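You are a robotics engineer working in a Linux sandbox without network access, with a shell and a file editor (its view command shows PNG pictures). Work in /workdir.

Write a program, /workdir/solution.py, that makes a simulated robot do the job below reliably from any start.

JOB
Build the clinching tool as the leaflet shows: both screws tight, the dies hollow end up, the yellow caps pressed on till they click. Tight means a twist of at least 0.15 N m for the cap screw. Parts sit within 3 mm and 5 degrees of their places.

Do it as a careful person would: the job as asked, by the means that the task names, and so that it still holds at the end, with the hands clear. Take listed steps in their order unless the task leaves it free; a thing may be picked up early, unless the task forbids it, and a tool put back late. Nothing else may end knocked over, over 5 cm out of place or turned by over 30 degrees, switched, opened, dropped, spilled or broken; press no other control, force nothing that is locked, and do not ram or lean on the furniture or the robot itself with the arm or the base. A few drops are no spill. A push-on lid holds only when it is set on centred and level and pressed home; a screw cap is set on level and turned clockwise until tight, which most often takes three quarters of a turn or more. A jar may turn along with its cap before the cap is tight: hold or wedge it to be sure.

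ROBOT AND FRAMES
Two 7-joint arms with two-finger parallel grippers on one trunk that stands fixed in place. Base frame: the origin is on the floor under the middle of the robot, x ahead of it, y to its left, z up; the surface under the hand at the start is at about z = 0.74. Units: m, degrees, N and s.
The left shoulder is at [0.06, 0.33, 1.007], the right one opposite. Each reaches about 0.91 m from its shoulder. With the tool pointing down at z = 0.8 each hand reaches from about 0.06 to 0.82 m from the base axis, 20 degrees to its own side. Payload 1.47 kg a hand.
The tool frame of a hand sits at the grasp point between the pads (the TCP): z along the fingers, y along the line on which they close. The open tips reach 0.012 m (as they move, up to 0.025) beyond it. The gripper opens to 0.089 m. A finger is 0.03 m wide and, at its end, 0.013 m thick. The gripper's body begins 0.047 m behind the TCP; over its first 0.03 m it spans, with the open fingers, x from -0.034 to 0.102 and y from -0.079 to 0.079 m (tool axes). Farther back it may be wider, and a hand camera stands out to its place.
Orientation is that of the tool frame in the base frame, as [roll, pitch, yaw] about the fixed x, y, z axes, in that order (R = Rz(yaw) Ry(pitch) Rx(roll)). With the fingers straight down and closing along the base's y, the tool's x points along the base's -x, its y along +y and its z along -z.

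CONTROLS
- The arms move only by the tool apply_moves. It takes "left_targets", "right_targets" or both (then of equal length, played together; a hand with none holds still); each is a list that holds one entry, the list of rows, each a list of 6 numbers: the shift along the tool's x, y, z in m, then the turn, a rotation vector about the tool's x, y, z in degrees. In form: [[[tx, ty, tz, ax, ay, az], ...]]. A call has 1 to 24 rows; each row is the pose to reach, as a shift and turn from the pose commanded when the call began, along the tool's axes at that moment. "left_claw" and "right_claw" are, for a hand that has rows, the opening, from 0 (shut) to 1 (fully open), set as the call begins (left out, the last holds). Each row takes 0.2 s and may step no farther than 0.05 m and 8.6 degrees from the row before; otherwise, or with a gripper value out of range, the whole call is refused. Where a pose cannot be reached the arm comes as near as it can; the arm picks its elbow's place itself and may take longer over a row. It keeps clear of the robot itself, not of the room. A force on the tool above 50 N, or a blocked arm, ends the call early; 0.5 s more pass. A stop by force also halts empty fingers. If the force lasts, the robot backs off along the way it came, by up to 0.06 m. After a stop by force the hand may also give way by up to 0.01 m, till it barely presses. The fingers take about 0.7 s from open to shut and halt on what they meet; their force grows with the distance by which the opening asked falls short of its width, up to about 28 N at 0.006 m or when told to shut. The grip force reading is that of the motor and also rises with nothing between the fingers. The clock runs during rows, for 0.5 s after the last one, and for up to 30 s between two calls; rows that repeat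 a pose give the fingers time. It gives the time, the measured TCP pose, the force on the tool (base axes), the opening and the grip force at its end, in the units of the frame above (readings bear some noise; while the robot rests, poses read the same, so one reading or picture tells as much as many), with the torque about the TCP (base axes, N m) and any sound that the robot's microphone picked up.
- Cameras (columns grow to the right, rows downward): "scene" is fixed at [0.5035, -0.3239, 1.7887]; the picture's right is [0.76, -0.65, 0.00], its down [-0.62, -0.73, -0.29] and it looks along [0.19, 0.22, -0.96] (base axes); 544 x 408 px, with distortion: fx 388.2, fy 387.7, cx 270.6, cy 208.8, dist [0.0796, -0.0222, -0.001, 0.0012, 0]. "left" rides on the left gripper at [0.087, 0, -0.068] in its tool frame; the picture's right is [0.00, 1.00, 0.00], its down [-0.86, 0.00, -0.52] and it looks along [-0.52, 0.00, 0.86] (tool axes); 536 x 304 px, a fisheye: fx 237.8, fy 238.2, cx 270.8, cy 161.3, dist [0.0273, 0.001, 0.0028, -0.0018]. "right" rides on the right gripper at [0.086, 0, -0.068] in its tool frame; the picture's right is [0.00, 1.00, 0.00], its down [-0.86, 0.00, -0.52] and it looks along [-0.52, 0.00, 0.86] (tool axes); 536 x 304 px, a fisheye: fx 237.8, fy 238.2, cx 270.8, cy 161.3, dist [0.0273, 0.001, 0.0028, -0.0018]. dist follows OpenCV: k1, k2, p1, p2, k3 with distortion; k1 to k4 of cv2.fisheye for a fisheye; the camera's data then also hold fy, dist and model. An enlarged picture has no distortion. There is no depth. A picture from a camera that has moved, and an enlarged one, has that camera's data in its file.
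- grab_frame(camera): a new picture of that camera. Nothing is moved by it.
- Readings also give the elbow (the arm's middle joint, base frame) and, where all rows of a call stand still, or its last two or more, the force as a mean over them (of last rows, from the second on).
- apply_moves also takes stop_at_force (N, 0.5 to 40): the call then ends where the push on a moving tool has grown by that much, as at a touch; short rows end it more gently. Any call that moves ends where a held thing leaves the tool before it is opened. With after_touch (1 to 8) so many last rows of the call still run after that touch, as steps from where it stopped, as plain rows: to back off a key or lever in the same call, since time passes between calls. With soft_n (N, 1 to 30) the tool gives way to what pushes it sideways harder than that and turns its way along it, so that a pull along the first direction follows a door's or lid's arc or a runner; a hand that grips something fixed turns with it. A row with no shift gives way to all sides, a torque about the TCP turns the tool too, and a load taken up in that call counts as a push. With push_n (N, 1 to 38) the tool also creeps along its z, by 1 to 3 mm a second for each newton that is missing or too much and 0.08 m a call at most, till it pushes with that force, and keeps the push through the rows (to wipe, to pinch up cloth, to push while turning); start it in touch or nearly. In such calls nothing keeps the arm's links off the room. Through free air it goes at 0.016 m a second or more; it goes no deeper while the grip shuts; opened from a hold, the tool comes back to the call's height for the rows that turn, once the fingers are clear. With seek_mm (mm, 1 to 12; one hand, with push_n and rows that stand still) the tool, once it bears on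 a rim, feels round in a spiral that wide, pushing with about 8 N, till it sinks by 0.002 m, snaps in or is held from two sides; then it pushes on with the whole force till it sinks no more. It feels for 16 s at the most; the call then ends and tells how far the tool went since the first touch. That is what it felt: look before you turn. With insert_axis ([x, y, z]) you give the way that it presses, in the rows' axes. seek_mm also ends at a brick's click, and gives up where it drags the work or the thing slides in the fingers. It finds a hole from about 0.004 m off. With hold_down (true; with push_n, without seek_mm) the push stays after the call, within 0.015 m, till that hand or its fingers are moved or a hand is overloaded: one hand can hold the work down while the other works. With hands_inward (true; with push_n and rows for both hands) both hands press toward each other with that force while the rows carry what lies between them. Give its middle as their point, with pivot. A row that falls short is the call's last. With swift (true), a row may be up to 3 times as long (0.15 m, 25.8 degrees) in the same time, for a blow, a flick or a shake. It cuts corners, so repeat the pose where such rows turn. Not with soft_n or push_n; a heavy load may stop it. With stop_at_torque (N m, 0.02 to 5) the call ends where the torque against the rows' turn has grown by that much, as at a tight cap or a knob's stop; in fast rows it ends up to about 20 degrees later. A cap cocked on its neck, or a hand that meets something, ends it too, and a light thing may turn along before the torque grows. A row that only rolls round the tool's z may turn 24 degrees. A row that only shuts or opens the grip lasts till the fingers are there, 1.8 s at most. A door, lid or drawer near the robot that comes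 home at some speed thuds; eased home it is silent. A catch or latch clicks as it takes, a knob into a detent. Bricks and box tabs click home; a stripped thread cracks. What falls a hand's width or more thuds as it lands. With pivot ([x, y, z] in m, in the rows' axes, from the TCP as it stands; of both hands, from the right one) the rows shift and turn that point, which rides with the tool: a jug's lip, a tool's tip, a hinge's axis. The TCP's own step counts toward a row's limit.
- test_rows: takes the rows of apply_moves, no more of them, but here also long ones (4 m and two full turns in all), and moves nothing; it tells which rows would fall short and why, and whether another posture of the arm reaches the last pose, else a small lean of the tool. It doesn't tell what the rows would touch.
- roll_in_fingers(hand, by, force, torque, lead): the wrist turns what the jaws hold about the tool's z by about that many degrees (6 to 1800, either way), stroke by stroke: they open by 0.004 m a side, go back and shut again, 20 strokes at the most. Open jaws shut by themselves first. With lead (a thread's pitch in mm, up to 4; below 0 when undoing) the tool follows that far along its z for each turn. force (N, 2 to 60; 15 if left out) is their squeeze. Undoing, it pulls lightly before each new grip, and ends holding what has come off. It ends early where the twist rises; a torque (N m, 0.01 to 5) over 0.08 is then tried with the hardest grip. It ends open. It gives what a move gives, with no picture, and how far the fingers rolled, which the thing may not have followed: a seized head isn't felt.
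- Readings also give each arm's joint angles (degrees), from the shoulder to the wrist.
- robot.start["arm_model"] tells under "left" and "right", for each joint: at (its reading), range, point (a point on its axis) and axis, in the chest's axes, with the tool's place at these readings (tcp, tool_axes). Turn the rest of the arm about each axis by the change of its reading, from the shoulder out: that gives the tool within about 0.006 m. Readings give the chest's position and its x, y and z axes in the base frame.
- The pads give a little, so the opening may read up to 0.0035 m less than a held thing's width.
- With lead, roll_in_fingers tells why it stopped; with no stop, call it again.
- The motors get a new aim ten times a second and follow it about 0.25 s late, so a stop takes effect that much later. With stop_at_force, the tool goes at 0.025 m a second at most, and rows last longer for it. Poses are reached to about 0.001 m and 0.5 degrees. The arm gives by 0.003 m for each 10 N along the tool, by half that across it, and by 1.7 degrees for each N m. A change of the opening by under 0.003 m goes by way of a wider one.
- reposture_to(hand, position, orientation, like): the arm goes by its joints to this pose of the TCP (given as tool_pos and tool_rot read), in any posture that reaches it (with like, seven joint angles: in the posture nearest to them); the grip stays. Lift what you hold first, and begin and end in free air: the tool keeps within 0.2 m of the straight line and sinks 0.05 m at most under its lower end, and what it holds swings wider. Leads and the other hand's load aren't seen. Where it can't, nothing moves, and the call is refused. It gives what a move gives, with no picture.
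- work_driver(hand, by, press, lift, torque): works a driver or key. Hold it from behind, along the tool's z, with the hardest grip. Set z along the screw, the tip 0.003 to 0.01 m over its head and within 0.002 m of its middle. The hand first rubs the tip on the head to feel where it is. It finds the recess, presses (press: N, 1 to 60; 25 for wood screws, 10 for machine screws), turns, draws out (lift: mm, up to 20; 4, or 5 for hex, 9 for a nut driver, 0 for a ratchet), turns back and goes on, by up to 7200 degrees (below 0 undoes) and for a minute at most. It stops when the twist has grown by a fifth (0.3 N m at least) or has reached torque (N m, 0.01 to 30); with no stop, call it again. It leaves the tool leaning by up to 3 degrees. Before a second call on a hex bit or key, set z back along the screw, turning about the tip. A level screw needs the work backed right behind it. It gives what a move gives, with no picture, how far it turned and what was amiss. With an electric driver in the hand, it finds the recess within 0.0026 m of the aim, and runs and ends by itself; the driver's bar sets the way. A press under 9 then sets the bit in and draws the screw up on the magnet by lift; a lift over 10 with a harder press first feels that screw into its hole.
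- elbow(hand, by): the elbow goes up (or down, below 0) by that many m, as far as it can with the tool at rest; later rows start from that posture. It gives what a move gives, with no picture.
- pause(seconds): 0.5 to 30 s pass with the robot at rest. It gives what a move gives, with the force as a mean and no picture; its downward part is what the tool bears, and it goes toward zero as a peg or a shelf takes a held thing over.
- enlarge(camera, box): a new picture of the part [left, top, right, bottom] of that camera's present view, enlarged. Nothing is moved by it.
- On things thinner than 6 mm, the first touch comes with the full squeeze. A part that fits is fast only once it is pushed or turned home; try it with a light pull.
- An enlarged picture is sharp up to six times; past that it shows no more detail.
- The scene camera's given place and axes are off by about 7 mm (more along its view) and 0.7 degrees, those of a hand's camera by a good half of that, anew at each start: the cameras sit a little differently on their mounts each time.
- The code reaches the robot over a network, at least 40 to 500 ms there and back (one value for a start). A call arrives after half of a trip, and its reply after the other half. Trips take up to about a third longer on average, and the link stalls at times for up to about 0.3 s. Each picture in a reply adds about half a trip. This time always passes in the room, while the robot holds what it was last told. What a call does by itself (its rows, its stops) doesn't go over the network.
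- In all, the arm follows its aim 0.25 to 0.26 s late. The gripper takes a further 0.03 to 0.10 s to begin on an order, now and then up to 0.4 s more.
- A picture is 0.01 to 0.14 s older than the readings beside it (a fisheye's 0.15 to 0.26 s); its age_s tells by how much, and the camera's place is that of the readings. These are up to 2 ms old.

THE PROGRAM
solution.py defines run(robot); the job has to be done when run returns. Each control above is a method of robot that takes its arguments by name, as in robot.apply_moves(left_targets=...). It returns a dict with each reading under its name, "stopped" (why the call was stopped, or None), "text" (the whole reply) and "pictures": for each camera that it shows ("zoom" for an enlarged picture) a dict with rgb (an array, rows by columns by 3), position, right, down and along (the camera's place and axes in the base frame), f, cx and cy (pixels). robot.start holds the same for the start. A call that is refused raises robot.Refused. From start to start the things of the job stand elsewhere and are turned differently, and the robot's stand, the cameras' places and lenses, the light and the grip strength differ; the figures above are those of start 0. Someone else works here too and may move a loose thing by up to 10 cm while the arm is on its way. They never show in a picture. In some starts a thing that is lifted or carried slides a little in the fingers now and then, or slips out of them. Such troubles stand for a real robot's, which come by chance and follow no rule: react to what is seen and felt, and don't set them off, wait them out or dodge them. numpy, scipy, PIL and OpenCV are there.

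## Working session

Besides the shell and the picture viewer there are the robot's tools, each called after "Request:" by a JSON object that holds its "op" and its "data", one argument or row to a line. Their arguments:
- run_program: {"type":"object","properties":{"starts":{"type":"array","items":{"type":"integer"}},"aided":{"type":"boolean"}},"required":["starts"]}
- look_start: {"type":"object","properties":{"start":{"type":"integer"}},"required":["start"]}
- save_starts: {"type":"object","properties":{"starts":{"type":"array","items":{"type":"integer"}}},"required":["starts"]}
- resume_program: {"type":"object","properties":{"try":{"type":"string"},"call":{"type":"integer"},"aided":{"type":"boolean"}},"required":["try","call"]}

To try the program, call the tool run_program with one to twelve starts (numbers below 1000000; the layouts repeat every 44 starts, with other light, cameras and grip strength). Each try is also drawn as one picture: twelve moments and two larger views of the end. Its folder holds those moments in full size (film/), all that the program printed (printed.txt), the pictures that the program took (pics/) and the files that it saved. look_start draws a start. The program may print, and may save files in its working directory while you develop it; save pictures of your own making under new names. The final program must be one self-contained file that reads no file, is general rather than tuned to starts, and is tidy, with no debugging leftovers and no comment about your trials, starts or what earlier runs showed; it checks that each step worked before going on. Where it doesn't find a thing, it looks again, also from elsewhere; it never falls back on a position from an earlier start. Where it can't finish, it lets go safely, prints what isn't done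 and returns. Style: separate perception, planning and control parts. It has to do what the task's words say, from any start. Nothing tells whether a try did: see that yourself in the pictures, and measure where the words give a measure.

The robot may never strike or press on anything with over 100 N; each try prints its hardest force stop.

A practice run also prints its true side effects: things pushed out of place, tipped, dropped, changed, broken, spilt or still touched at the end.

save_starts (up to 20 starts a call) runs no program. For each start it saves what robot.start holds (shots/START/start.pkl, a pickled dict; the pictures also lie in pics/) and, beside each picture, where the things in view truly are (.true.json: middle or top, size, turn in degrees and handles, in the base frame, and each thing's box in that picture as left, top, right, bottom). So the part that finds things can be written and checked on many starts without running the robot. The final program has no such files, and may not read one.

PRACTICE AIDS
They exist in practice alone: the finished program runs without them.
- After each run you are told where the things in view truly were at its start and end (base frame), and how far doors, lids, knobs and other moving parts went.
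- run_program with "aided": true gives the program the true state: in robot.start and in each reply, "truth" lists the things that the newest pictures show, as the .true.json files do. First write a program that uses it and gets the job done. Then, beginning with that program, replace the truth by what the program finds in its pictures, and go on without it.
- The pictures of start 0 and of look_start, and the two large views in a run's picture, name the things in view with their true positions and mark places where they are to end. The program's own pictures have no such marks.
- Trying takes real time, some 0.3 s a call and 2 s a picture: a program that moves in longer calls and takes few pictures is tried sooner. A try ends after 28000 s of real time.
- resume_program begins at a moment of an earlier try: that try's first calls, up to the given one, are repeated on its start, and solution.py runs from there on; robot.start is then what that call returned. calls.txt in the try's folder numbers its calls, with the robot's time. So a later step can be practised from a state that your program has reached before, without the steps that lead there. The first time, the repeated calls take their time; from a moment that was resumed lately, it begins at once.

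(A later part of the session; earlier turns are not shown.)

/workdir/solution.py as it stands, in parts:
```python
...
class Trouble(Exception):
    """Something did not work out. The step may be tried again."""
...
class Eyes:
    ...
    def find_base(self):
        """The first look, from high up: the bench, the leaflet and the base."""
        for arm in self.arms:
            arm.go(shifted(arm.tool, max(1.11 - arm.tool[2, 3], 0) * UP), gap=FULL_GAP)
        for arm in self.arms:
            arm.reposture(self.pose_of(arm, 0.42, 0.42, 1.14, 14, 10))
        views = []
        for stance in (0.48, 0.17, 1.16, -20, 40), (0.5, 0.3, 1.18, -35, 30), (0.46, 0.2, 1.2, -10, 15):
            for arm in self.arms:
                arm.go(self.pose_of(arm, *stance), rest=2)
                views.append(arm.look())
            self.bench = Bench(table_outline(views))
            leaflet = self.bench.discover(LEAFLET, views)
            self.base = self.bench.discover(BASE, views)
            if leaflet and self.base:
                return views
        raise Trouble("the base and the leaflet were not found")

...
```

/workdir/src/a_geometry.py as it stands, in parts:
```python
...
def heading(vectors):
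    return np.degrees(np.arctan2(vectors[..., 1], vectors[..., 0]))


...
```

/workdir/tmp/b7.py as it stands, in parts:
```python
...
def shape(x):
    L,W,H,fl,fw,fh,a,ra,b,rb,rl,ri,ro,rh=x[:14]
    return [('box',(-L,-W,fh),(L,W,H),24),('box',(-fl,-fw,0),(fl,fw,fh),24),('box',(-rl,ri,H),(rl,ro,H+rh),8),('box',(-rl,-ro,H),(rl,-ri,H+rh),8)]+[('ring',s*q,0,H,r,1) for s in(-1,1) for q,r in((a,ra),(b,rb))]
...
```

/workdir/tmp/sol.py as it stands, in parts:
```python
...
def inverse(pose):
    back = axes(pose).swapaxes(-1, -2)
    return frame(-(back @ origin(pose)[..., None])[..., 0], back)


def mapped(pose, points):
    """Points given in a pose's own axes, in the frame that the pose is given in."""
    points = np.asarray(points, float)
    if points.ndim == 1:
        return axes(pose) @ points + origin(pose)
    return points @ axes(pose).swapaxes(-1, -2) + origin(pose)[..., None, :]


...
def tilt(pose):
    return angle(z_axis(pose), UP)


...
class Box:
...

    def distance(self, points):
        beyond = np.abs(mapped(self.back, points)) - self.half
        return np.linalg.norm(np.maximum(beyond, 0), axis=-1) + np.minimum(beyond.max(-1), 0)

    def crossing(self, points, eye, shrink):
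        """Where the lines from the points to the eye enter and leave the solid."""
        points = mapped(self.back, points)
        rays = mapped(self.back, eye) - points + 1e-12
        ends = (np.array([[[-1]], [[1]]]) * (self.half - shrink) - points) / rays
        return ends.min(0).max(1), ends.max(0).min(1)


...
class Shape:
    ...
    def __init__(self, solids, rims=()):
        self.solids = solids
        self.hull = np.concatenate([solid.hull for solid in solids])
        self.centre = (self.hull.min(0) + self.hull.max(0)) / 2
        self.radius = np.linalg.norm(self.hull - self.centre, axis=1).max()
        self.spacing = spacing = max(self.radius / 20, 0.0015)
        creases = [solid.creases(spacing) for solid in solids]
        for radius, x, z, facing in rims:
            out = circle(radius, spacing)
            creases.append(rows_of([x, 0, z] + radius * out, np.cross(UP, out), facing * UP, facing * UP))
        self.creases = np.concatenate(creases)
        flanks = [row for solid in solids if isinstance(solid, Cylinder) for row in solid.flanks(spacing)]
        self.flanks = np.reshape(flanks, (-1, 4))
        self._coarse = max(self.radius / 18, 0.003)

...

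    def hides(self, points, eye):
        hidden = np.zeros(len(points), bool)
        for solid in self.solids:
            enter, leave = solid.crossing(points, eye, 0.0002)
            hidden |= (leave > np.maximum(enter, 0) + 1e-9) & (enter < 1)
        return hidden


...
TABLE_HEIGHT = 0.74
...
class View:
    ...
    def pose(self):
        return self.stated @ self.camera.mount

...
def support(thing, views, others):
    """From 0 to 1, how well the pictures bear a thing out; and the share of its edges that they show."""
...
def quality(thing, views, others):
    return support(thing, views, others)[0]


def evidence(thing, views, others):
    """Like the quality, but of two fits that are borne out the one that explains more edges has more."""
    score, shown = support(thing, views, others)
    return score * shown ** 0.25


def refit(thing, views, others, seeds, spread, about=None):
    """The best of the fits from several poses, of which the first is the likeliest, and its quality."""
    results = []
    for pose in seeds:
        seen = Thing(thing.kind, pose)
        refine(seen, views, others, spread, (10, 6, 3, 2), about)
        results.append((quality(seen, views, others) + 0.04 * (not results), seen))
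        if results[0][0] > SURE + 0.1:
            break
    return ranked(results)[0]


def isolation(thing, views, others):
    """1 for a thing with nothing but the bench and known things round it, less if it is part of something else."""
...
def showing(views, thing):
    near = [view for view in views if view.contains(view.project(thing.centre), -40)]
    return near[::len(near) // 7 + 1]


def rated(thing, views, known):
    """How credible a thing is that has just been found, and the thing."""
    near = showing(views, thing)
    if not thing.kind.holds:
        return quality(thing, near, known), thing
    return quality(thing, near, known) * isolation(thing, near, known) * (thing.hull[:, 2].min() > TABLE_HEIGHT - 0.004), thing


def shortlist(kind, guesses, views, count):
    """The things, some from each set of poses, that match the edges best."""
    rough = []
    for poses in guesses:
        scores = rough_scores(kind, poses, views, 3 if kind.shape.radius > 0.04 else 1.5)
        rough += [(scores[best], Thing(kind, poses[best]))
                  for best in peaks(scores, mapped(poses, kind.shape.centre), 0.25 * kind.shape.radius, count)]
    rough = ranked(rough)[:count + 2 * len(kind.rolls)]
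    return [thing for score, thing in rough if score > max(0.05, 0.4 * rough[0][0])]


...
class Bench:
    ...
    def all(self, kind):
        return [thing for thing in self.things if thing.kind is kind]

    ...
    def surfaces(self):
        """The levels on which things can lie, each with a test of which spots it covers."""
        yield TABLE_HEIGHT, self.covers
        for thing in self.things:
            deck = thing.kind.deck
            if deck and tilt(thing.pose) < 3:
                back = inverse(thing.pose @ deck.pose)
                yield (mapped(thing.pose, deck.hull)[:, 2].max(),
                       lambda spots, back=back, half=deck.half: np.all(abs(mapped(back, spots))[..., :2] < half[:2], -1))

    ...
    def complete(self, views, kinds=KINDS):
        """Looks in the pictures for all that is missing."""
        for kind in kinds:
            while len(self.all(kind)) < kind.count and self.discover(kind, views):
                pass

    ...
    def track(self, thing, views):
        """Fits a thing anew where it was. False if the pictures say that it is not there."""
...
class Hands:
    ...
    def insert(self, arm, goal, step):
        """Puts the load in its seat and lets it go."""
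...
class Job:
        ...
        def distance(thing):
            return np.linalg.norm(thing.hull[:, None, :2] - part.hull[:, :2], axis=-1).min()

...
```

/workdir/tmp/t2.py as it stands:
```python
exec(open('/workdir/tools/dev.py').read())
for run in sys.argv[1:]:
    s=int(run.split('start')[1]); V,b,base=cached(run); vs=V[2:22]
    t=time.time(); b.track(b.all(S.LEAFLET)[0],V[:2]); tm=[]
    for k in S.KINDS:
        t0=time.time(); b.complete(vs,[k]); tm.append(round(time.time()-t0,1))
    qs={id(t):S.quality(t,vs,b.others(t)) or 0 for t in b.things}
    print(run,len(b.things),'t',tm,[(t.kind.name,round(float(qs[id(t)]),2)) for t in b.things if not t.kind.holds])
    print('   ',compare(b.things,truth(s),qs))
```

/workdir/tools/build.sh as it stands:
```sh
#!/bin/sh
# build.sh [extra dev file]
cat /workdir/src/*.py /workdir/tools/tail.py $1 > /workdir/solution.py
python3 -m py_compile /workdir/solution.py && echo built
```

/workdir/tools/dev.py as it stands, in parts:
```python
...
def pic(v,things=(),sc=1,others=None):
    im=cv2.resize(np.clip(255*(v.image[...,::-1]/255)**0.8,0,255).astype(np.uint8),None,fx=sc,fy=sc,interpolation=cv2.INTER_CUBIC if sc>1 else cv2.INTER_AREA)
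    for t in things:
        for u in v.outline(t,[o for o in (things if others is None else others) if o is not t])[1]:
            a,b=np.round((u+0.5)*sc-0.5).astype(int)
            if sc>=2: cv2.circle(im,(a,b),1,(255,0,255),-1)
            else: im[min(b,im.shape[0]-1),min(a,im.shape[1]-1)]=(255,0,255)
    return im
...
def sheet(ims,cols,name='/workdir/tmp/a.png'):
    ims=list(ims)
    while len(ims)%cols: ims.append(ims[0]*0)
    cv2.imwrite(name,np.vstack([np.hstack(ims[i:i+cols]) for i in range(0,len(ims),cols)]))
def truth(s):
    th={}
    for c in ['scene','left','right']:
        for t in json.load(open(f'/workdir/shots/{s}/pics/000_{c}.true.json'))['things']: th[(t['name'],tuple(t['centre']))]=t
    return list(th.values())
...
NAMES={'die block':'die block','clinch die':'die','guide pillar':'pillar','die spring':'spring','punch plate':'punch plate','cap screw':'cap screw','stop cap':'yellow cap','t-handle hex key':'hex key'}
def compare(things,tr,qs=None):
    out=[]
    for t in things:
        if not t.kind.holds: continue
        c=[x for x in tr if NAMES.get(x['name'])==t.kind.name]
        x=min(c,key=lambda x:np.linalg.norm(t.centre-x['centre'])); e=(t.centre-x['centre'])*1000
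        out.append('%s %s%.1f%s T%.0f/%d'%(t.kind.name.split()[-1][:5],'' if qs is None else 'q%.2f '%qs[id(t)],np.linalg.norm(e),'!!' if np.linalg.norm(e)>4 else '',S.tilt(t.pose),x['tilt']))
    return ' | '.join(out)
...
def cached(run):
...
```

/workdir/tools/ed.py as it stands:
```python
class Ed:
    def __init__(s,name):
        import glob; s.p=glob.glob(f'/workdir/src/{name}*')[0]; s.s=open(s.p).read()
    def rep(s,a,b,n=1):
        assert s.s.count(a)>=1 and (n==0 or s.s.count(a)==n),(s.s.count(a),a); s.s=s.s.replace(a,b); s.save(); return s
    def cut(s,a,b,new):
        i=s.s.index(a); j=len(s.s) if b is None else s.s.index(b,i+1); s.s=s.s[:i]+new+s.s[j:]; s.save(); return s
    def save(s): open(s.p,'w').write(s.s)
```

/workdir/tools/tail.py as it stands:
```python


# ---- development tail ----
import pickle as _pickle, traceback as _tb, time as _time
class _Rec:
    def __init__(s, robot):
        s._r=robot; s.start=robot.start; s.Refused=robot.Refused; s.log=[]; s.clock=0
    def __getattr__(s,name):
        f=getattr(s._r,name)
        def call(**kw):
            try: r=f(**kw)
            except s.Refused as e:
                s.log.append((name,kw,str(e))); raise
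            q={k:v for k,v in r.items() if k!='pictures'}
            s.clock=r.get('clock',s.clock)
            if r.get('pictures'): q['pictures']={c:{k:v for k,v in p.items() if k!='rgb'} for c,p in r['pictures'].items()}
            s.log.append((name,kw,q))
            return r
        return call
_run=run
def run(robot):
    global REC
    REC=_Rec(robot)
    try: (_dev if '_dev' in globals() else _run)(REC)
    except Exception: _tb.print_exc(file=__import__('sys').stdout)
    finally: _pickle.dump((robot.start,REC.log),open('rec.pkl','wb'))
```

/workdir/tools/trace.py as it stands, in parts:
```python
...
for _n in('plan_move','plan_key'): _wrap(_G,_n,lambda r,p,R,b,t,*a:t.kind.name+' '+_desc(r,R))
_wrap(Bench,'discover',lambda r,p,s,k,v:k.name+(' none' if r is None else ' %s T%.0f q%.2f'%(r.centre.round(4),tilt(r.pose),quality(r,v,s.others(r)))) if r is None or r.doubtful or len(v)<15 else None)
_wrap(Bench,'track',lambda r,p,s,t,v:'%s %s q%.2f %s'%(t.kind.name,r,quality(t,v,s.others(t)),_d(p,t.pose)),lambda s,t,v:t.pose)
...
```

View /workdir/tmp/a.png

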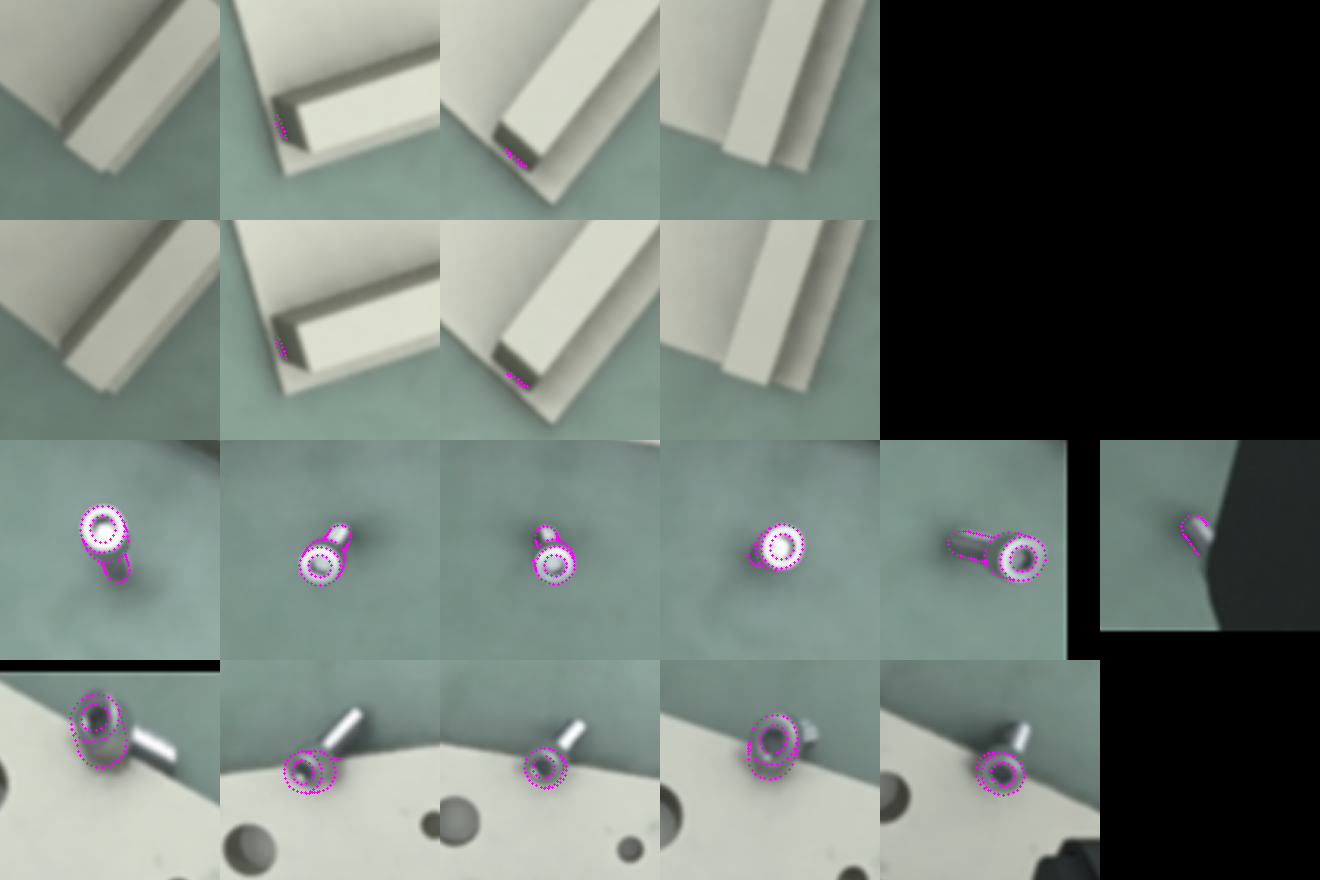

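```bash
cd /workdir; grep -n "\.distance(" src/*.py; cat > tmp/e.py <<'E'
import sys; sys.path.insert(0,'/workdir/tools')
from ed import Ed
a=Ed('a_')
a.cut('    def distance(self, points):','    def crossing(','''    def depth(self, points):
        return np.min(self.half - abs(mapped(self.back, points)), -1)

''')
a.rep('''    def crossing(self, points, eye, shrink):
        rays = eye - points + 1e-12''','''    def depth(self, points):
        aside = np.linalg.norm((points - self.foot)[:, :2], axis=1)
        return np.minimum.reduce([self.radius - aside, points[:, 2] - self.bottom, self.top - points[:, 2]])

    def crossing(self, points, eye, shrink):
        rays = eye - points + 1e-12''')
a.rep("        self.solids = solids\n","        self.solids, self.rims = solids, rims\n")
a.rep('''    def hides(self, points, eye):''','''    def encloses(self, points, depth):
        within = np.max([solid.depth(points) for solid in self.solids], 0) > depth
        for radius, x, _, _ in self.rims:
            within &= np.hypot(points[:, 0] - x, points[:, 1]) > radius + depth
        return within

    def hides(self, points, eye):''')
c=Ed('c_')
c.cut('def evidence(','def refit(','''def possibility(thing, others):
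    """1 for a pose in the open, down to 0 for one that is sunk in the bench or in other things."""
    skin = mapped(thing.pose, thing.kind.shape.skin[:, 0])
    sunk = skin[:, 2] < TABLE_HEIGHT - 0.002
    for other in others:
        if np.linalg.norm(other.centre - thing.centre) < other.kind.shape.radius + thing.kind.shape.radius:
            sunk |= other.kind.shape.encloses(mapped(inverse(other.pose), skin), 0.0015)
    return np.clip(1.1 - 4 * sunk.mean(), 0, 1)


def evidence(thing, views, others):
    """Like the quality, but of two fits that are borne out the one that explains more edges has more."""
    score, shown = support(thing, views, others)
    return score * shown ** 0.25 * possibility(thing, others)


''')
c.cut('def rated(','def shortlist(','''def rated(thing, views, known):
    """How credible a thing is that has just been found, and the thing."""
    near = showing(views, thing)
    score, shown = support(thing, near, known)
    if thing.kind.holds:
        score *= min(1, shown / 0.5) * isolation(thing, near, known) * possibility(thing, known)
    return score, thing


''')
d=Ed('d_')
d.rep("            if deck and tilt(thing.pose) < 3:","            if deck and deck.half[2] > 0.004 and tilt(thing.pose) < 3:")
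E
python3 tmp/e.py; export OMP_NUM_THREADS=1 OPENBLAS_NUM_THREADS=1; python3 tmp/t2.py 016_start1 016_start7 > tmp/o1.txt 2>&1 & sleep 3; python3 tmp/t2.py 016_start13 016_start0 > tmp/o2.txt 2>&1; wait; cat tmp/o1.txt tmp/o2.txt
```

```text
016_start1 18 t [3.0, 2.4, 0.7, 1.0, 14.1, 5.5, 4.5, 7.5, 5.9, 4.9, 28.2] [('leaflet', 0.77), ('base', 0.92), ('rack', 0.83), ('rest', 0.87), ('key holder', 0.83)]
    key q0.74 2.9 T2/1 | plate q0.85 0.5 T11/12 | block q0.87 0.4 T0/0 | sprin q0.88 0.9 T0/0 | sprin q0.85 0.1 T0/0 | pilla q0.77 0.5 T0/0 | pilla q0.74 0.3 T0/0 | cap q0.86 0.3 T0/0 | cap q0.87 0.6 T0/0 | die q0.96 0.5 T0/0 | die q0.86 0.4 T0/0 | screw q0.72 0.8 T0/0 | screw q0.56 0.8 T31/33
016_start7 18 t [2.4, 1.4, 0.9, 4.6, 7.3, 5.8, 5.3, 5.8, 5.5, 4.7, 9.2] [('leaflet', 0.71), ('base', 0.91), ('rack', 0.84), ('rest', 0.84), ('key holder', 0.79)]
    key q0.47 18.5!! T14/1 | plate q0.86 1.0 T41/41 | block q0.84 0.4 T0/0 | sprin q0.86 0.5 T0/0 | sprin q0.84 1.0 T0/0 | pilla q0.82 1.1 T0/0 | pilla q0.78 0.6 T0/0 | cap q0.87 0.7 T0/0 | cap q0.84 1.0 T0/0 | die q0.91 0.5 T0/0 | die q0.87 1.0 T0/0 | screw q0.71 0.8 T0/0 | screw q0.73 0.9 T0/0
016_start13 18 t [3.9, 1.8, 0.9, 1.4, 10.0, 4.3, 4.7, 7.0, 6.2, 4.7, 58.4] [('leaflet', 0.81), ('base', 0.91), ('rack', 0.83), ('rest', 0.86), ('key holder', 0.81)]
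    key q0.70 4.8!! T0/1 | plate q0.87 0.3 T36/36 | block q0.90 0.3 T0/0 | sprin q0.92 0.7 T0/0 | sprin q0.85 0.4 T0/0 | pilla q0.78 0.5 T0/0 | pilla q0.79 0.8 T0/0 | cap q0.88 0.4 T0/0 | cap q0.84 0.4 T0/0 | die q0.87 0.2 T0/0 | die q0.85 0.5 T0/0 | screw q0.47 0.2 T80/82 | screw q0.41 2.7 T83/81
016_start0 18 t [2.5, 1.5, 1.2, 5.9, 11.1, 4.1, 5.1, 4.9, 4.7, 4.6, 9.7] [('leaflet', 0.37), ('base', 0.91), ('rack', 0.82), ('rest', 0.87), ('key holder', 0.82)]
    key q0.64 0.9 T1/1 | plate q0.88 0.3 T0/0 | block q0.88 0.7 T0/0 | sprin q0.85 0.9 T0/0 | sprin q0.86 0.9 T0/0 | pilla q0.87 0.2 T0/0 | pilla q0.81 0.3 T0/0 | cap q0.87 0.8 T0/0 | cap q0.84 0.5 T0/0 | die q0.87 0.5 T0/0 | die q0.86 0.4 T0/0 | screw q0.78 0.7 T0/0 | screw q0.71 0.6 T0/0
```

```bash
cd /workdir; sed -i 's/> radius + depth$/> radius + 3 * depth/' src/a_geometry.py; cat > tmp/q.py <<'E'
exec(open('/workdir/tools/dev.py').read())
V,b,base=cached('016_start0'); l=b.all(S.LEAFLET)[0]
print([t for t in truth(0) if 'leaf' in t['name'] or 'sheet' in t['name']],l.centre,S.heading(l.pose[:3,0]))
print(S.quality(l,V[:2],[base])); b.track(l,V[:2]); print(S.quality(l,V[:2],[base]),l.centre)
sheet([pic(v,[l,base]) for v in V[:2]],2)
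V,b,base=cached('016_start7'); b.complete(V[2:22],[S.HOLDER,S.KEY]); print(compare(b.things,truth(7)))
for s in range(20): print(s,[(t['name'],t['centre'],t['yaw']) for t in truth(s) if t['name'] not in NAMES and t['centre'][2]>0.8])
E
python3 tmp/q.py
```

```text
[] [ 1.1173 -0.1696  0.8728] 99.52508779201209
0.20502471923828125
0.5099409222602844 [ 1.11   -0.1569  0.8728]
key 18.5!! T14/1
0 []
1 []
2 []
3 []
4 []
5 [('leaflet', [0.758, 0.11, 0.873], -81.0)]
6 [('leaflet', [0.799, 0.179, 0.873], -88.0)]
7 []
8 [('leaflet', [0.815, 0.143, 0.873], -98.0)]
9 [('leaflet', [0.831, -0.055, 0.873], -85.0)]
10 [('leaflet', [0.762, 0.036, 0.873], -91.0)]
11 [('leaflet', [0.84, 0.047, 0.873], -96.0)]
12 []
13 [('leaflet', [0.801, -0.036, 0.873], -88.0)]
14 [('leaflet', [0.74, 0.024, 0.873], -87.0)]
15 []
16 []
17 []
18 []
19 []
```

View /workdir/tmp/a.png

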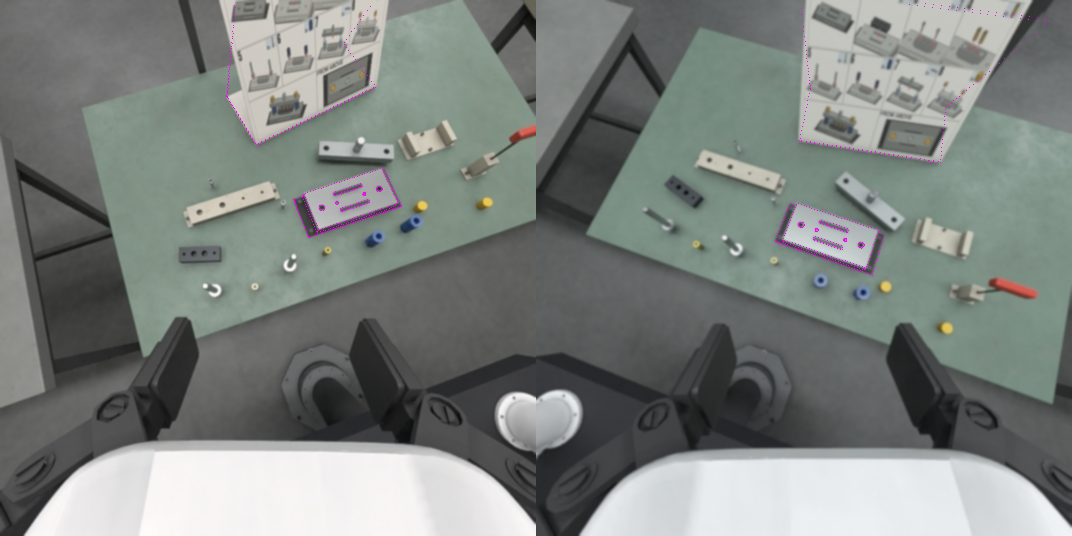

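```bash
cd /workdir; python3 - <<'E'
import sys; sys.path.insert(0,'/workdir/tools')
from ed import Ed
Ed('g_').rep("(0.5, 0.3, 1.18, -35, 30)","(0.6, 0.25, 1.2, -15, 52)")
Ed('g_').rep('''            if leaflet and self.base:
                return views
        raise Trouble("the base and the leaflet were not found")''','''            if leaflet and self.base and quality(leaflet, views, [self.base]) > 0.5:
                break
        if not leaflet or not self.base:
            raise Trouble("the base and the leaflet were not found")
        return views''')
s=open('tools/trace.py').read().replace("lambda r,p,s,k,v:k.name","lambda r,p,s,k,v,*h:k.name")
open('tools/trace.py','w').write(s)
E
tools/build.sh tools/trace.py; python3 -m pyflakes solution.py 2>/dev/null | head
```

```text
built
```

Request:
{"op": "run_program", "data": {
  "starts": [0,1,9,14,7,2,13,12],
  "aided": true
}}

```text
start 0: the program ran to its end; ended at 4079 s after 2321 calls; force stops 0; side effects: none; picture: runs/021_start0/film.png
truly, at the start (base frame, m): die block middle [0.709, 0.284, 0.749], turned -107.0 degrees; clinch die middle [0.575, 0.173, 0.755], turned -177.0 degrees; guide pillar middle [0.598, 0.07, 0.792], turned 39.0 degrees; die spring middle [0.598, -0.274, 0.762], turned 130.0 degrees; clinch die middle [0.603, -0.035, 0.755], turned -15.0 degrees; guide pillar middle [0.6, 0.272, 0.792], turned 131.0 degrees; die spring middle [0.592, -0.166, 0.762], turned -144.0 degrees; punch plate middle [0.847, -0.218, 0.77], turned 67.0 degrees; cap screw middle [0.889, 0.193, 0.756], turned -172.0 degrees; stop cap middle [0.637, -0.33, 0.75], turned -5.0 degrees; cap screw middle [0.765, 0.029, 0.756], turned -69.0 degrees; stop cap middle [0.588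, -0.502, 0.75], turned 59.0 degrees; t-handle hex key middle [0.69, -0.532, 0.811], turned -90.0 degrees
truly, at the end (base frame, m): die block middle [0.72, -0.15, 0.774], turned -90.0 degrees; clinch die middle [0.575, 0.173, 0.755], turned -177.0 degrees; guide pillar middle [0.598, 0.07, 0.792], turned 39.0 degrees; die spring middle [0.598, -0.274, 0.762], turned 130.0 degrees; clinch die middle [0.603, -0.035, 0.755], turned -15.0 degrees; guide pillar middle [0.6, 0.272, 0.792], turned 131.0 degrees; die spring middle [0.592, -0.166, 0.762], turned -144.0 degrees; punch plate middle [0.847, -0.218, 0.77], turned 67.0 degrees; cap screw middle [0.72, -0.11, 0.775], turned 164.0 degrees; stop cap middle [0.609, -0.36, 0.75], turned 1.0 degrees; cap screw middle [0.72, -0.19, 0.775], turned -116.0 degrees; stop cap middle [0.588, -0.502, 0.75], turned 59.0 degrees
Trying to tighten the screws: a screw does not come tight.
Trying to put the key back: the hex key does not go in.
Putting a thing down: the hex key does not go in.
Trying to put the key back: no good grip on the hex key was found.
Trying to put the key back: no good grip on the hex key was found.
Trying to put the key back: no good grip on the hex key was found.
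Trying to put the key back: no good grip on the hex key was found.
Trying to put the key back: no good grip on the hex key was found.
Trying to put the key back: no good grip on the hex key was found.
Trying to put the key back: no good grip on the hex key was found.
Trying to put the key back: no good grip on the hex key was found.
Trying to put the key back: no good grip on the hex key was found.
Trying to put the key back: no good grip on the hex key was found.
Trying to put the key back: no good grip on the hex key was found.
Stopped: no good grip on the hex key was found. Not done: put the key back, fit die 1 of 2, fit die 2 of 2, fit pillar 1 of 2, fit pillar 2 of 2, fit spring 1 of 2, fit spring 2 of 2, fit punch plate 1 of 1, fit yellow cap 1 of 2, fit yellow cap 2 of 2, check the finished tool.

start 1: the program ran to its end; ended at 1376 s after 624 calls; force stops 0; side effects: none; picture: runs/021_start1/film.png
truly, at the start (base frame, m): die block middle [0.391, 0.36, 0.749], turned -110.0 degrees; clinch die middle [0.37, 0.567, 0.755], turned -67.0 degrees; guide pillar middle [0.66, 0.236, 0.792], turned -176.0 degrees; die spring middle [0.6, 0.101, 0.762], turned 161.0 degrees; clinch die middle [0.692, 0.339, 0.755], turned 44.0 degrees; guide pillar middle [0.345, 0.157, 0.792], turned 43.0 degrees; die spring middle [0.5, -0.223, 0.762], turned 141.0 degrees; punch plate middle [0.455, -0.042, 0.776], turned -58.0 degrees; cap screw middle [0.6, 0.404, 0.755], turned -58.0 degrees; stop cap middle [0.344, 0.049, 0.75], turned -41.0 degrees; cap screw middle [0.503, 0.362, 0.756], turned -83.0 degrees; stop cap middle [0.337, -0.031, 0.75], turned 90.0 degrees; t-handle hex key middle [0.44, -0.282, 0.811], turned -90.0 degrees
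truly, at the end (base frame, m): die block middle [0.47, 0.1, 0.774], turned 90.0 degrees; clinch die middle [0.37, 0.567, 0.755], turned -67.0 degrees; guide pillar middle [0.412, -0.143, 0.792], turned 127.0 degrees; die spring middle [0.6, 0.101, 0.762], turned 161.0 degrees; clinch die middle [0.682, 0.319, 0.748], turned -27.0 degrees; guide pillar middle [0.345, 0.157, 0.792], turned 43.0 degrees; die spring middle [0.5, -0.223, 0.762], turned 141.0 degrees; punch plate middle [0.571, -0.401, 0.766], turned -90.0 degrees; cap screw middle [0.47, 0.14, 0.775], turned -3.0 degrees; stop cap middle [0.344, 0.049, 0.75], turned -41.0 degrees; cap screw middle [0.47, 0.06, 0.775], turned -142.0 degrees; stop cap middle [0.337, -0.031, 0.75], turned 90.0 degrees; t-handle hex key middle [0.44, -0.281, 0.811], turned -90.0 degrees
Trying to fit die 1 of 2: the die has slipped out of the fingers.
Trying to fit die 1 of 2: no hand can get at the die.
Trying to fit die 1 of 2: no hand can get at the die.
Trying to fit die 1 of 2: no hand can get at the die.
Trying to fit die 1 of 2: no hand can get at the die.
Trying to fit die 1 of 2: no hand can get at the die.
Trying to fit die 1 of 2: no hand can get at the die.
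Trying to fit die 1 of 2: no hand can get at the die.
Trying to fit die 1 of 2: no hand can get at the die.
Trying to fit die 1 of 2: no hand can get at the die.
Trying to fit die 1 of 2: no hand can get at the die.
Trying to fit die 1 of 2: no hand can get at the die.
Stopped: no hand can get at the die. Not done: fit die 1 of 2, fit die 2 of 2, fit pillar 1 of 2, fit pillar 2 of 2, fit spring 1 of 2, fit spring 2 of 2, fit punch plate 1 of 1, fit yellow cap 1 of 2, fit yellow cap 2 of 2, check the finished tool.

start 9: the program ran to its end; ended at 1767 s after 814 calls; force stops 0; side effects: none; picture: runs/021_start9/film.png
truly, at the start (base frame, m): die block middle [0.403, 0.193, 0.749], turned -6.0 degrees; clinch die middle [0.356, 0.313, 0.755], turned 6.0 degrees; guide pillar middle [0.417, 0.279, 0.792], turned 18.0 degrees; die spring middle [0.659, -0.184, 0.762], turned -115.0 degrees; clinch die middle [0.443, 0.341, 0.755], turned -57.0 degrees; guide pillar middle [0.388, 0.371, 0.792], turned -64.0 degrees; die spring middle [0.37, -0.151, 0.762], turned -51.0 degrees; punch plate middle [0.584, -0.396, 0.766], turned 171.0 degrees; cap screw middle [0.53, 0.24, 0.745], turned 84.0 degrees; stop cap middle [0.383, -0.26, 0.75], turned -139.0 degrees; cap screw middle [0.736, 0.313, 0.756], turned 106.0 degrees; stop cap middle [0.504, -0.212, 0.75], turned 146.0 degrees; t-handle hex key middle [0.44, -0.382, 0.811], turned -90.0 degrees; leaflet middle [0.831, -0.055, 0.873], turned -85.0 degrees
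truly, at the end (base frame, m): die block middle [0.47, 0.0, 0.774], turned -90.0 degrees; clinch die middle [0.356, 0.313, 0.755], turned 6.0 degrees; guide pillar middle [0.417, 0.279, 0.792], turned 18.0 degrees; die spring middle [0.659, -0.184, 0.762], turned -115.0 degrees; clinch die middle [0.47, -0.014, 0.78], turned -174.0 degrees; guide pillar middle [0.388, 0.371, 0.792], turned -64.0 degrees; die spring middle [0.37, -0.151, 0.762], turned -51.0 degrees; punch plate middle [0.594, -0.5, 0.766], turned -90.0 degrees; cap screw middle [0.47, 0.04, 0.775], turned 175.0 degrees; stop cap middle [0.33, 0.0, 0.75], turned -67.0 degrees; cap screw middle [0.47, -0.04, 0.775], turned 60.0 degrees; stop cap middle [0.504, -0.212, 0.75], turned 146.0 degrees; t-handle hex key middle [0.44, -0.38, 0.811], turned -90.0 degrees
Trying to fit cap screw 1 of 2: the cap screw is not where it was.
Trying to fit die 1 of 2: no hand can get at the die.
Trying to fit die 2 of 2: no hand can get at the die.
Trying to fit die 2 of 2: no hand can get at the die.
Trying to fit die 2 of 2: no hand can get at the die.
Trying to fit die 2 of 2: no hand can get at the die.
Trying to fit die 2 of 2: no hand can get at the die.
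Trying to fit die 2 of 2: no hand can get at the die.
Trying to fit die 2 of 2: no hand can get at the die.
Trying to fit die 2 of 2: no hand can get at the die.
Trying to fit die 2 of 2: no hand can get at the die.
Trying to fit die 2 of 2: no hand can get at the die.
Trying to fit die 2 of 2: no hand can get at the die.
Trying to fit die 2 of 2: no hand can get at the die.
Stopped: no hand can get at the die. Not done: fit die 2 of 2, fit pillar 1 of 2, fit pillar 2 of 2, fit spring 1 of 2, fit spring 2 of 2, fit punch plate 1 of 1, fit yellow cap 1 of 2, fit yellow cap 2 of 2, check the finished tool.

start 14: the program ran to its end; ended at 571 s after 256 calls; force stops 0; side effects: none; picture: runs/021_start14/film.png
truly, at the start (base frame, m): die block middle [0.73, 0.37, 0.749], turned -148.0 degrees; clinch die middle [0.284, 0.328, 0.755], turned 116.0 degrees; guide pillar middle [0.615, 0.488, 0.792], turned -86.0 degrees; die spring middle [0.477, -0.276, 0.762], turned 143.0 degrees; clinch die middle [0.511, 0.225, 0.755], turned 163.0 degrees; guide pillar middle [0.655, 0.28, 0.792], turned -4.0 degrees; die spring middle [0.332, -0.05, 0.762], turned 32.0 degrees; punch plate middle [0.493, -0.179, 0.76], turned 3.0 degrees; cap screw middle [0.372, 0.247, 0.756], turned -7.0 degrees; stop cap middle [0.412, -0.286, 0.75], turned -140.0 degrees; cap screw middle [0.346, 0.351, 0.756], turned -178.0 degrees; stop cap middle [0.323, -0.309, 0.75], turned -98.0 degrees; t-handle hex key middle [0.44, -0.382, 0.811], turned -90.0 degrees; leaflet middle [0.74, 0.024, 0.873], turned -87.0 degrees
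truly, at the end (base frame, m): die block middle [0.598, 0.055, 0.749], turned 88.0 degrees; clinch die middle [0.284, 0.328, 0.755], turned 116.0 degrees; guide pillar middle [0.615, 0.488, 0.792], turned -86.0 degrees; die spring middle [0.477, -0.276, 0.762], turned 143.0 degrees; clinch die middle [0.511, 0.225, 0.755], turned 163.0 degrees; guide pillar middle [0.655, 0.28, 0.792], turned -4.0 degrees; die spring middle [0.332, -0.05, 0.762], turned 32.0 degrees; punch plate middle [0.493, -0.179, 0.76], turned 3.0 degrees; cap screw middle [0.372, 0.247, 0.756], turned -7.0 degrees; stop cap middle [0.412, -0.286, 0.75], turned -140.0 degrees; cap screw middle [0.346, 0.351, 0.756], turned -178.0 degrees; stop cap middle [0.323, -0.309, 0.75], turned -98.0 degrees; t-handle hex key middle [0.44, -0.382, 0.811], turned -90.0 degrees
Trying to fit die block 1 of 1: the die block has slipped out of the fingers.
Trying to fit die block 1 of 1: no hand can get at the die block.
Trying to fit die block 1 of 1: no hand can get at the die block.
Trying to fit die block 1 of 1: no hand can get at the die block.
Trying to fit die block 1 of 1: no hand can get at the die block.
Trying to fit die block 1 of 1: no hand can get at the die block.
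Trying to fit die block 1 of 1: no hand can get at the die block.
Trying to fit die block 1 of 1: no hand can get at the die block.
Trying to fit die block 1 of 1: no hand can get at the die block.
Trying to fit die block 1 of 1: no hand can get at the die block.
Trying to fit die block 1 of 1: no hand can get at the die block.
Trying to fit die block 1 of 1: no hand can get at the die block.
Stopped: no hand can get at the die block. Not done: fit die block 1 of 1, fit cap screw 1 of 2, fit cap screw 2 of 2, run the screws down, tighten the screws, put the key back, fit die 1 of 2, fit die 2 of 2, fit pillar 1 of 2, fit pillar 2 of 2, fit spring 1 of 2, fit spring 2 of 2, fit punch plate 1 of 1, fit yellow cap 1 of 2, fit yellow cap 2 of 2, check the finished tool.

start 7: the program ran to its end; ended at 952 s after 511 calls; force stops 0; side effects: none; picture: runs/021_start7/film.png
truly, at the start (base frame, m): die block middle [0.442, 0.455, 0.749], turned -39.0 degrees; clinch die middle [0.351, 0.531, 0.755], turned -65.0 degrees; guide pillar middle [0.343, 0.392, 0.792], turned -145.0 degrees; die spring middle [0.452, -0.076, 0.762], turned -34.0 degrees; clinch die middle [0.603, 0.23, 0.755], turned 113.0 degrees; guide pillar middle [0.492, 0.347, 0.792], turned 147.0 degrees; die spring middle [0.368, -0.06, 0.762], turned 86.0 degrees; punch plate middle [0.624, -0.265, 0.766], turned -114.0 degrees; cap screw middle [0.618, 0.356, 0.756], turned -135.0 degrees; stop cap middle [0.487, -0.235, 0.75], turned -126.0 degrees; cap screw middle [0.565, 0.174, 0.756], turned 65.0 degrees; stop cap middle [0.337, -0.11, 0.75], turned -164.0 degrees; t-handle hex key middle [0.44, -0.282, 0.811], turned -90.0 degrees
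truly, at the end (base frame, m): die block middle [0.47, 0.099, 0.774], turned -90.0 degrees; clinch die middle [0.47, 0.113, 0.78], turned -172.0 degrees; guide pillar middle [0.47, 0.184, 0.797], turned -174.0 degrees; die spring middle [0.47, 0.017, 0.792], turned -32.0 degrees; clinch die middle [0.47, 0.085, 0.78], turned 46.0 degrees; guide pillar middle [0.47, 0.016, 0.797], turned 118.0 degrees; die spring middle [0.47, 0.184, 0.792], turned 145.0 degrees; punch plate middle [0.47, 0.1, 0.83], turned -90.0 degrees; cap screw middle [0.47, 0.14, 0.775], turned 158.0 degrees; stop cap middle [0.47, 0.184, 0.844], turned 1.0 degrees; cap screw middle [0.47, 0.06, 0.775], turned 13.0 degrees; stop cap middle [0.47, 0.016, 0.844], turned 173.0 degrees; t-handle hex key middle [0.439, -0.281, 0.811], turned -90.0 degrees
The clinching tool is built.

start 2: the program ran to its end; ended at 1113 s after 614 calls; force stops 0; side effects: none; picture: runs/021_start2/film.png
truly, at the start (base frame, m): die block middle [0.742, 0.144, 0.749], turned 66.0 degrees; clinch die middle [0.478, 0.127, 0.755], turned -79.0 degrees; guide pillar middle [0.47, 0.332, 0.792], turned -138.0 degrees; die spring middle [0.445, -0.066, 0.762], turned -10.0 degrees; clinch die middle [0.885, 0.371, 0.755], turned -98.0 degrees; guide pillar middle [0.556, 0.236, 0.792], turned 135.0 degrees; die spring middle [0.477, -0.19, 0.762], turned -19.0 degrees; punch plate middle [0.75, -0.257, 0.782], turned 95.0 degrees; cap screw middle [0.769, 0.253, 0.756], turned -7.0 degrees; stop cap middle [0.758, 0.032, 0.75], turned -34.0 degrees; cap screw middle [0.783, 0.323, 0.756], turned -88.0 degrees; stop cap middle [0.736, -0.072, 0.75], turned -151.0 degrees; t-handle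 hex key middle [0.59, -0.332, 0.811], turned -90.0 degrees
truly, at the end (base frame, m): die block middle [0.62, 0.05, 0.774], turned -90.0 degrees; clinch die middle [0.62, 0.036, 0.78], turned -135.0 degrees; guide pillar middle [0.62, 0.134, 0.797], turned -169.0 degrees; die spring middle [0.62, -0.034, 0.792], turned -26.0 degrees; clinch die middle [0.62, 0.064, 0.78], turned 178.0 degrees; guide pillar middle [0.62, -0.034, 0.797], turned 103.0 degrees; die spring middle [0.62, 0.134, 0.792], turned 6.0 degrees; punch plate middle [0.62, 0.049, 0.83], turned 90.0 degrees; cap screw middle [0.62, 0.01, 0.775], turned -54.0 degrees; stop cap middle [0.62, 0.134, 0.844], turned -34.0 degrees; cap screw middle [0.62, 0.09, 0.775], turned -129.0 degrees; stop cap middle [0.62, -0.034, 0.844], turned -126.0 degrees; t-handle hex key middle [0.59, -0.328, 0.811], turned -90.0 degrees
The clinching tool is built.

start 13: the program ran to its end; ended at 1614 s after 770 calls; force stops 0; side effects: none; picture: runs/021_start13/film.png
truly, at the start (base frame, m): die block middle [0.656, 0.365, 0.749], turned 179.0 degrees; clinch die middle [0.323, 0.293, 0.755], turned 49.0 degrees; guide pillar middle [0.382, 0.335, 0.792], turned -113.0 degrees; die spring middle [0.299, -0.272, 0.762], turned 83.0 degrees; clinch die middle [0.517, 0.118, 0.755], turned -86.0 degrees; guide pillar middle [0.384, 0.455, 0.792], turned 2.0 degrees; die spring middle [0.309, 0.058, 0.762], turned -4.0 degrees; punch plate middle [0.593, -0.169, 0.766], turned 110.0 degrees; cap screw middle [0.502, 0.103, 0.745], turned -94.0 degrees; stop cap middle [0.289, -0.042, 0.75], turned 72.0 degrees; cap screw middle [0.344, 0.096, 0.745], turned -57.0 degrees;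 stop cap middle [0.501, 0.034, 0.75], turned 135.0 degrees; t-handle hex key middle [0.39, -0.332, 0.811], turned -90.0 degrees; leaflet middle [0.801, -0.036, 0.873], turned -88.0 degrees
truly, at the end (base frame, m): die block middle [0.42, 0.05, 0.774], turned 90.0 degrees; clinch die middle [0.42, 0.064, 0.78], turned 90.0 degrees; guide pillar middle [0.42, -0.034, 0.797], turned -161.0 degrees; die spring middle [0.42, 0.134, 0.792], turned -123.0 degrees; clinch die middle [0.42, 0.036, 0.78], turned -163.0 degrees; guide pillar middle [0.42, 0.134, 0.797], turned -62.0 degrees; die spring middle [0.421, -0.035, 0.792], turned -7.0 degrees; punch plate middle [0.42, 0.049, 0.83], turned 90.0 degrees; cap screw middle [0.42, 0.01, 0.775], turned -170.0 degrees; stop cap middle [0.42, 0.134, 0.844], turned 102.0 degrees; cap screw middle [0.42, 0.09, 0.775], turned -97.0 degrees; stop cap middle [0.42, -0.034, 0.844], turned 82.0 degrees; t-handle hex key middle [0.39, -0.33, 0.811], turned -90.0 degrees
The clinching tool is built.

start 12: the program ran to its end; ended at 1355 s after 574 calls; force stops 0; side effects: none; picture: runs/021_start12/film.png
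truly, at the start (base frame, m): die block middle [0.405, 0.384, 0.749], turned -146.0 degrees; clinch die middle [0.425, 0.581, 0.755], turned 97.0 degrees; guide pillar middle [0.273, 0.301, 0.792], turned -120.0 degrees; die spring middle [0.265, 0.163, 0.762], turned 96.0 degrees; clinch die middle [0.413, 0.518, 0.755], turned 78.0 degrees; guide pillar middle [0.592, 0.133, 0.792], turned -133.0 degrees; die spring middle [0.263, -0.197, 0.762], turned -42.0 degrees; punch plate middle [0.541, -0.093, 0.768], turned 149.0 degrees; cap screw middle [0.734, 0.394, 0.756], turned -162.0 degrees; stop cap middle [0.377, -0.177, 0.75], turned -175.0 degrees; cap screw middle [0.557, 0.38, 0.756], turned 57.0 degrees; stop cap middle [0.532, 0.133, 0.75], turned -174.0 degrees; t-handle hex key middle [0.39, -0.282, 0.811], turned -90.0 degrees
truly, at the end (base frame, m): die block middle [0.42, 0.099, 0.774], turned 90.0 degrees; clinch die middle [0.42, 0.114, 0.78], turned -25.0 degrees; guide pillar middle [0.42, 0.184, 0.797], turned -121.0 degrees; die spring middle [0.421, 0.016, 0.792], turned 97.0 degrees; clinch die middle [0.42, 0.085, 0.78], turned -52.0 degrees; guide pillar middle [0.42, 0.016, 0.797], turned -130.0 degrees; die spring middle [0.421, 0.184, 0.792], turned 29.0 degrees; punch plate middle [0.42, 0.1, 0.83], turned 90.0 degrees; cap screw middle [0.42, 0.14, 0.775], turned 122.0 degrees; stop cap middle [0.42, 0.184, 0.844], turned 72.0 degrees; cap screw middle [0.42, 0.06, 0.775], turned -22.0 degrees; stop cap middle [0.42, 0.016, 0.844], turned -180.0 degrees; t-handle hex key middle [0.39, -0.28, 0.811], turned -90.0 degrees
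The clinching tool is built.
```

```bash
cd /workdir; head -75 runs/021_start0/trace.txt | cut -c1-150
```

```text
   8    14 discover leaflet [ 1.1169 -0.1691  0.8728] T0 q0.49 [3.9s]
   8    14 discover base [ 0.7234 -0.1524  0.7555] T0 q0.68 [4.0s]
  12    27 discover leaflet [ 1.1167 -0.1694  0.8728] T0 q0.70 [7.4s]
  12    27 discover base [ 0.7233 -0.155   0.7555] T0 q0.74 [4.3s]
  81   142 track leaflet True q0.85 d(-8.0 11.5 -0.0)mm (0.0 0.0 -0.1)deg 
  81   142 discover hex key [ 0.691  -0.5427  0.8168] T10 q0.51 [16.2s]
  81   142 discover pillar [0.6    0.2718 0.792 ] T0 q0.89 [6.1s]
  81   142 discover yellow cap [ 0.5877 -0.5015  0.7497] T0 q0.84 [3.9s]
  81   142 take_stock 18 things [188.4s]
  91   188 discover hex key [ 0.6898 -0.5317  0.808 ] T2 q0.72 
 104   214 discover pillar [0.5999 0.2718 0.792 ] T0 q0.79 
 116   238 discover yellow cap [ 0.5881 -0.5018  0.7498] T0 q0.88 
 116   238 plan_move die block L c8.8 stage[0.67 0.14] T0 w40 b21 lean0/0 spin77/62 [5.1s]
 123   259 track die block True q0.93 d(0.4 0.0 -0.0)mm (0.0 0.0 0.0)deg 
 131   274 fit_in_hand q0.92 d(-0.0 -0.0 -0.1)mm (0.1 -0.1 0.1)deg 
 138   284 track die block True q0.91 d(-0.2 -0.1 0.0)mm (-0.0 -0.0 -0.1)deg 
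 138   284 plan_move die block R c4.9 seat w40 b12 lean20/20 spin9/82 
 146   301 track die block True q0.84 d(-0.5 0.5 -0.0)mm (0.0 0.0 0.0)deg 
 154   317 fit_in_hand q0.89 d(0.1 -0.0 -0.4)mm (-0.0 0.0 0.1)deg 
 162   328 lower short 0.4 calls 3 F[0.78 0.63 1.56]  
 166   333 find_on_seat die block q0.93 d(0.1 0.4 -0.3)mm (-0.2 0.1 -0.0)deg 
 166   333 plan_move cap screw R c4.6 seat w13 b6 lean30/30 spin7/-17 
 171   340 track cap screw True q0.81 d(0.3 -0.0 -0.0)mm (0.0 0.0 -0.0)deg 
 179   355 fit_in_hand q0.78 d(0.4 -0.1 -0.3)mm (-0.0 0.5 0.0)deg 
 186   365 lower short -0.6 calls 3 F[-1.44 -0.55  2.82]  
 190   370 find_on_seat cap screw q0.74 d(0.1 -0.4 -0.2)mm (0.2 0.0 0.0)deg 
 190   370 plan_move cap screw L c6.8 seat w13 b7 lean40/40 spin-15/6 [4.0s]
 198   392 track cap screw True q0.98 d(-0.0 -0.2 -0.0)mm (-0.0 0.0 -0.0)deg 
 206   408 fit_in_hand q0.88 d(-0.6 0.0 -0.2)mm (0.0 -0.9 -0.0)deg 
 213   418 lower short -2.1 calls 3 F[-0.02 -0.1  -0.02]  
 217   422 find_on_seat cap screw q0.90 d(-0.0 -0.3 -1.5)mm (0.2 0.0 -0.0)deg 
 259   508 find_on_seat cap screw none 
 259   508 run_down calls 42 
 260   508 can_follow NO 
 260   508 run_down calls 1 
 260   508 plan_key hex key R c1.0 seat w18 b23 lean8/8 spin-76/-76 [3.1s]
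 264   518 track hex key True q0.76 d(-0.1 -0.2 0.2)mm (-0.5 0.0 0.0)deg 
 273   536 fit_in_hand q0.77 d(4.8 -0.1 -1.5)mm (0.1 2.3 -0.2)deg 
 275   538 fit_in_hand q0.70 d(0.3 -0.0 0.1)mm (-0.0 0.1 0.1)deg 
 284   555 stroke True calls 14 peak 0.34 
 286   558 fit_in_hand q0.78 d(-0.2 -0.0 -0.2)mm (-0.0 -0.1 -0.2)deg 
 296   578 stroke False calls 12 peak 0.03 
 299   584 fit_in_hand q0.72 d(-0.1 0.0 -0.1)mm (-0.0 -0.0 0.0)deg 
 306   600 stroke False calls 10 peak 0.04 
 309   606 fit_in_hand q0.78 d(-0.1 0.0 0.1)mm (-0.0 -0.0 0.0)deg 
 315   621 stroke False calls 9 peak 0.03 
 318   627 fit_in_hand q0.74 d(0.1 0.0 0.2)mm (-0.0 0.0 0.1)deg 
 326   645 stroke False calls 11 peak 0.04 
 329   651 fit_in_hand q0.76 d(-0.3 0.0 -0.4)mm (-0.0 -0.1 -0.0)deg 
 336   667 stroke False calls 10 peak 0.04 
 339   673 fit_in_hand q0.73 d(-0.1 0.1 -0.0)mm (-0.0 -0.0 0.0)deg 
 346   690 stroke False calls 10 peak 0.03 
 349   696 fit_in_hand q0.74 d(0.1 0.1 0.4)mm (0.0 0.1 -0.0)deg 
 356   712 stroke False calls 10 peak 0.02 
 359   718 fit_in_hand q0.78 d(-0.0 -0.0 -0.2)mm (-0.0 -0.0 -0.0)deg 
 369   737 stroke False calls 13 peak 0.02 
 372   743 fit_in_hand q0.77 d(-0.2 0.1 -0.1)mm (-0.0 -0.1 0.0)deg 
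 378   758 stroke False calls 9 peak 0.03 
 381   764 fit_in_hand q0.75 d(-0.1 0.1 0.3)mm (0.0 -0.0 0.0)deg 
 391   784 stroke False calls 13 peak 0.01 
 394   790 fit_in_hand q0.79 d(0.5 0.1 -0.1)mm (-0.0 0.3 0.0)deg 
 401   806 stroke False calls 10 peak 0.01 
 404   812 fit_in_hand q0.77 d(-0.1 0.0 -0.1)mm (-0.0 -0.0 -0.1)deg 
 414   832 stroke False calls 13 peak 0.00 
 414   832 TROUBLE a screw does not come tight
 418   840 fit_in_hand q0.72 d(-0.6 0.0 -0.4)mm (0.0 -0.3 0.2)deg 
 425   850 lower short 47.2 calls 3 F[-0.1  0.7  0.4]  
 428   854 fit_in_hand q0.73 d(-1.4 0.0 -1.2)mm (0.0 -2.3 -0.1)deg 
 432   863 lower short 2.4 calls 3 F[ 0.   0.3 -0.4]  
 435   868 recover done 
 445   882 discover hex key [ 0.6901 -0.5299  0.8083] T1 q0.75 
 445   882 plan_key hex key R c0.8 seat w18 b26 lean10/10 spin-77/-77 
 449   891 track hex key True q0.73 d(-0.1 -0.3 0.1)mm (-0.1 0.2 0.1)deg 
 457   908 fit_in_hand q0.59 d(3.5 -0.1 -0.2)mm (-0.0 1.6 -0.1)deg 
 459   911 fit_in_hand q0.61 d(0.1 -0.0 -0.4)mm (0.0 -0.0 -0.0)deg 
```

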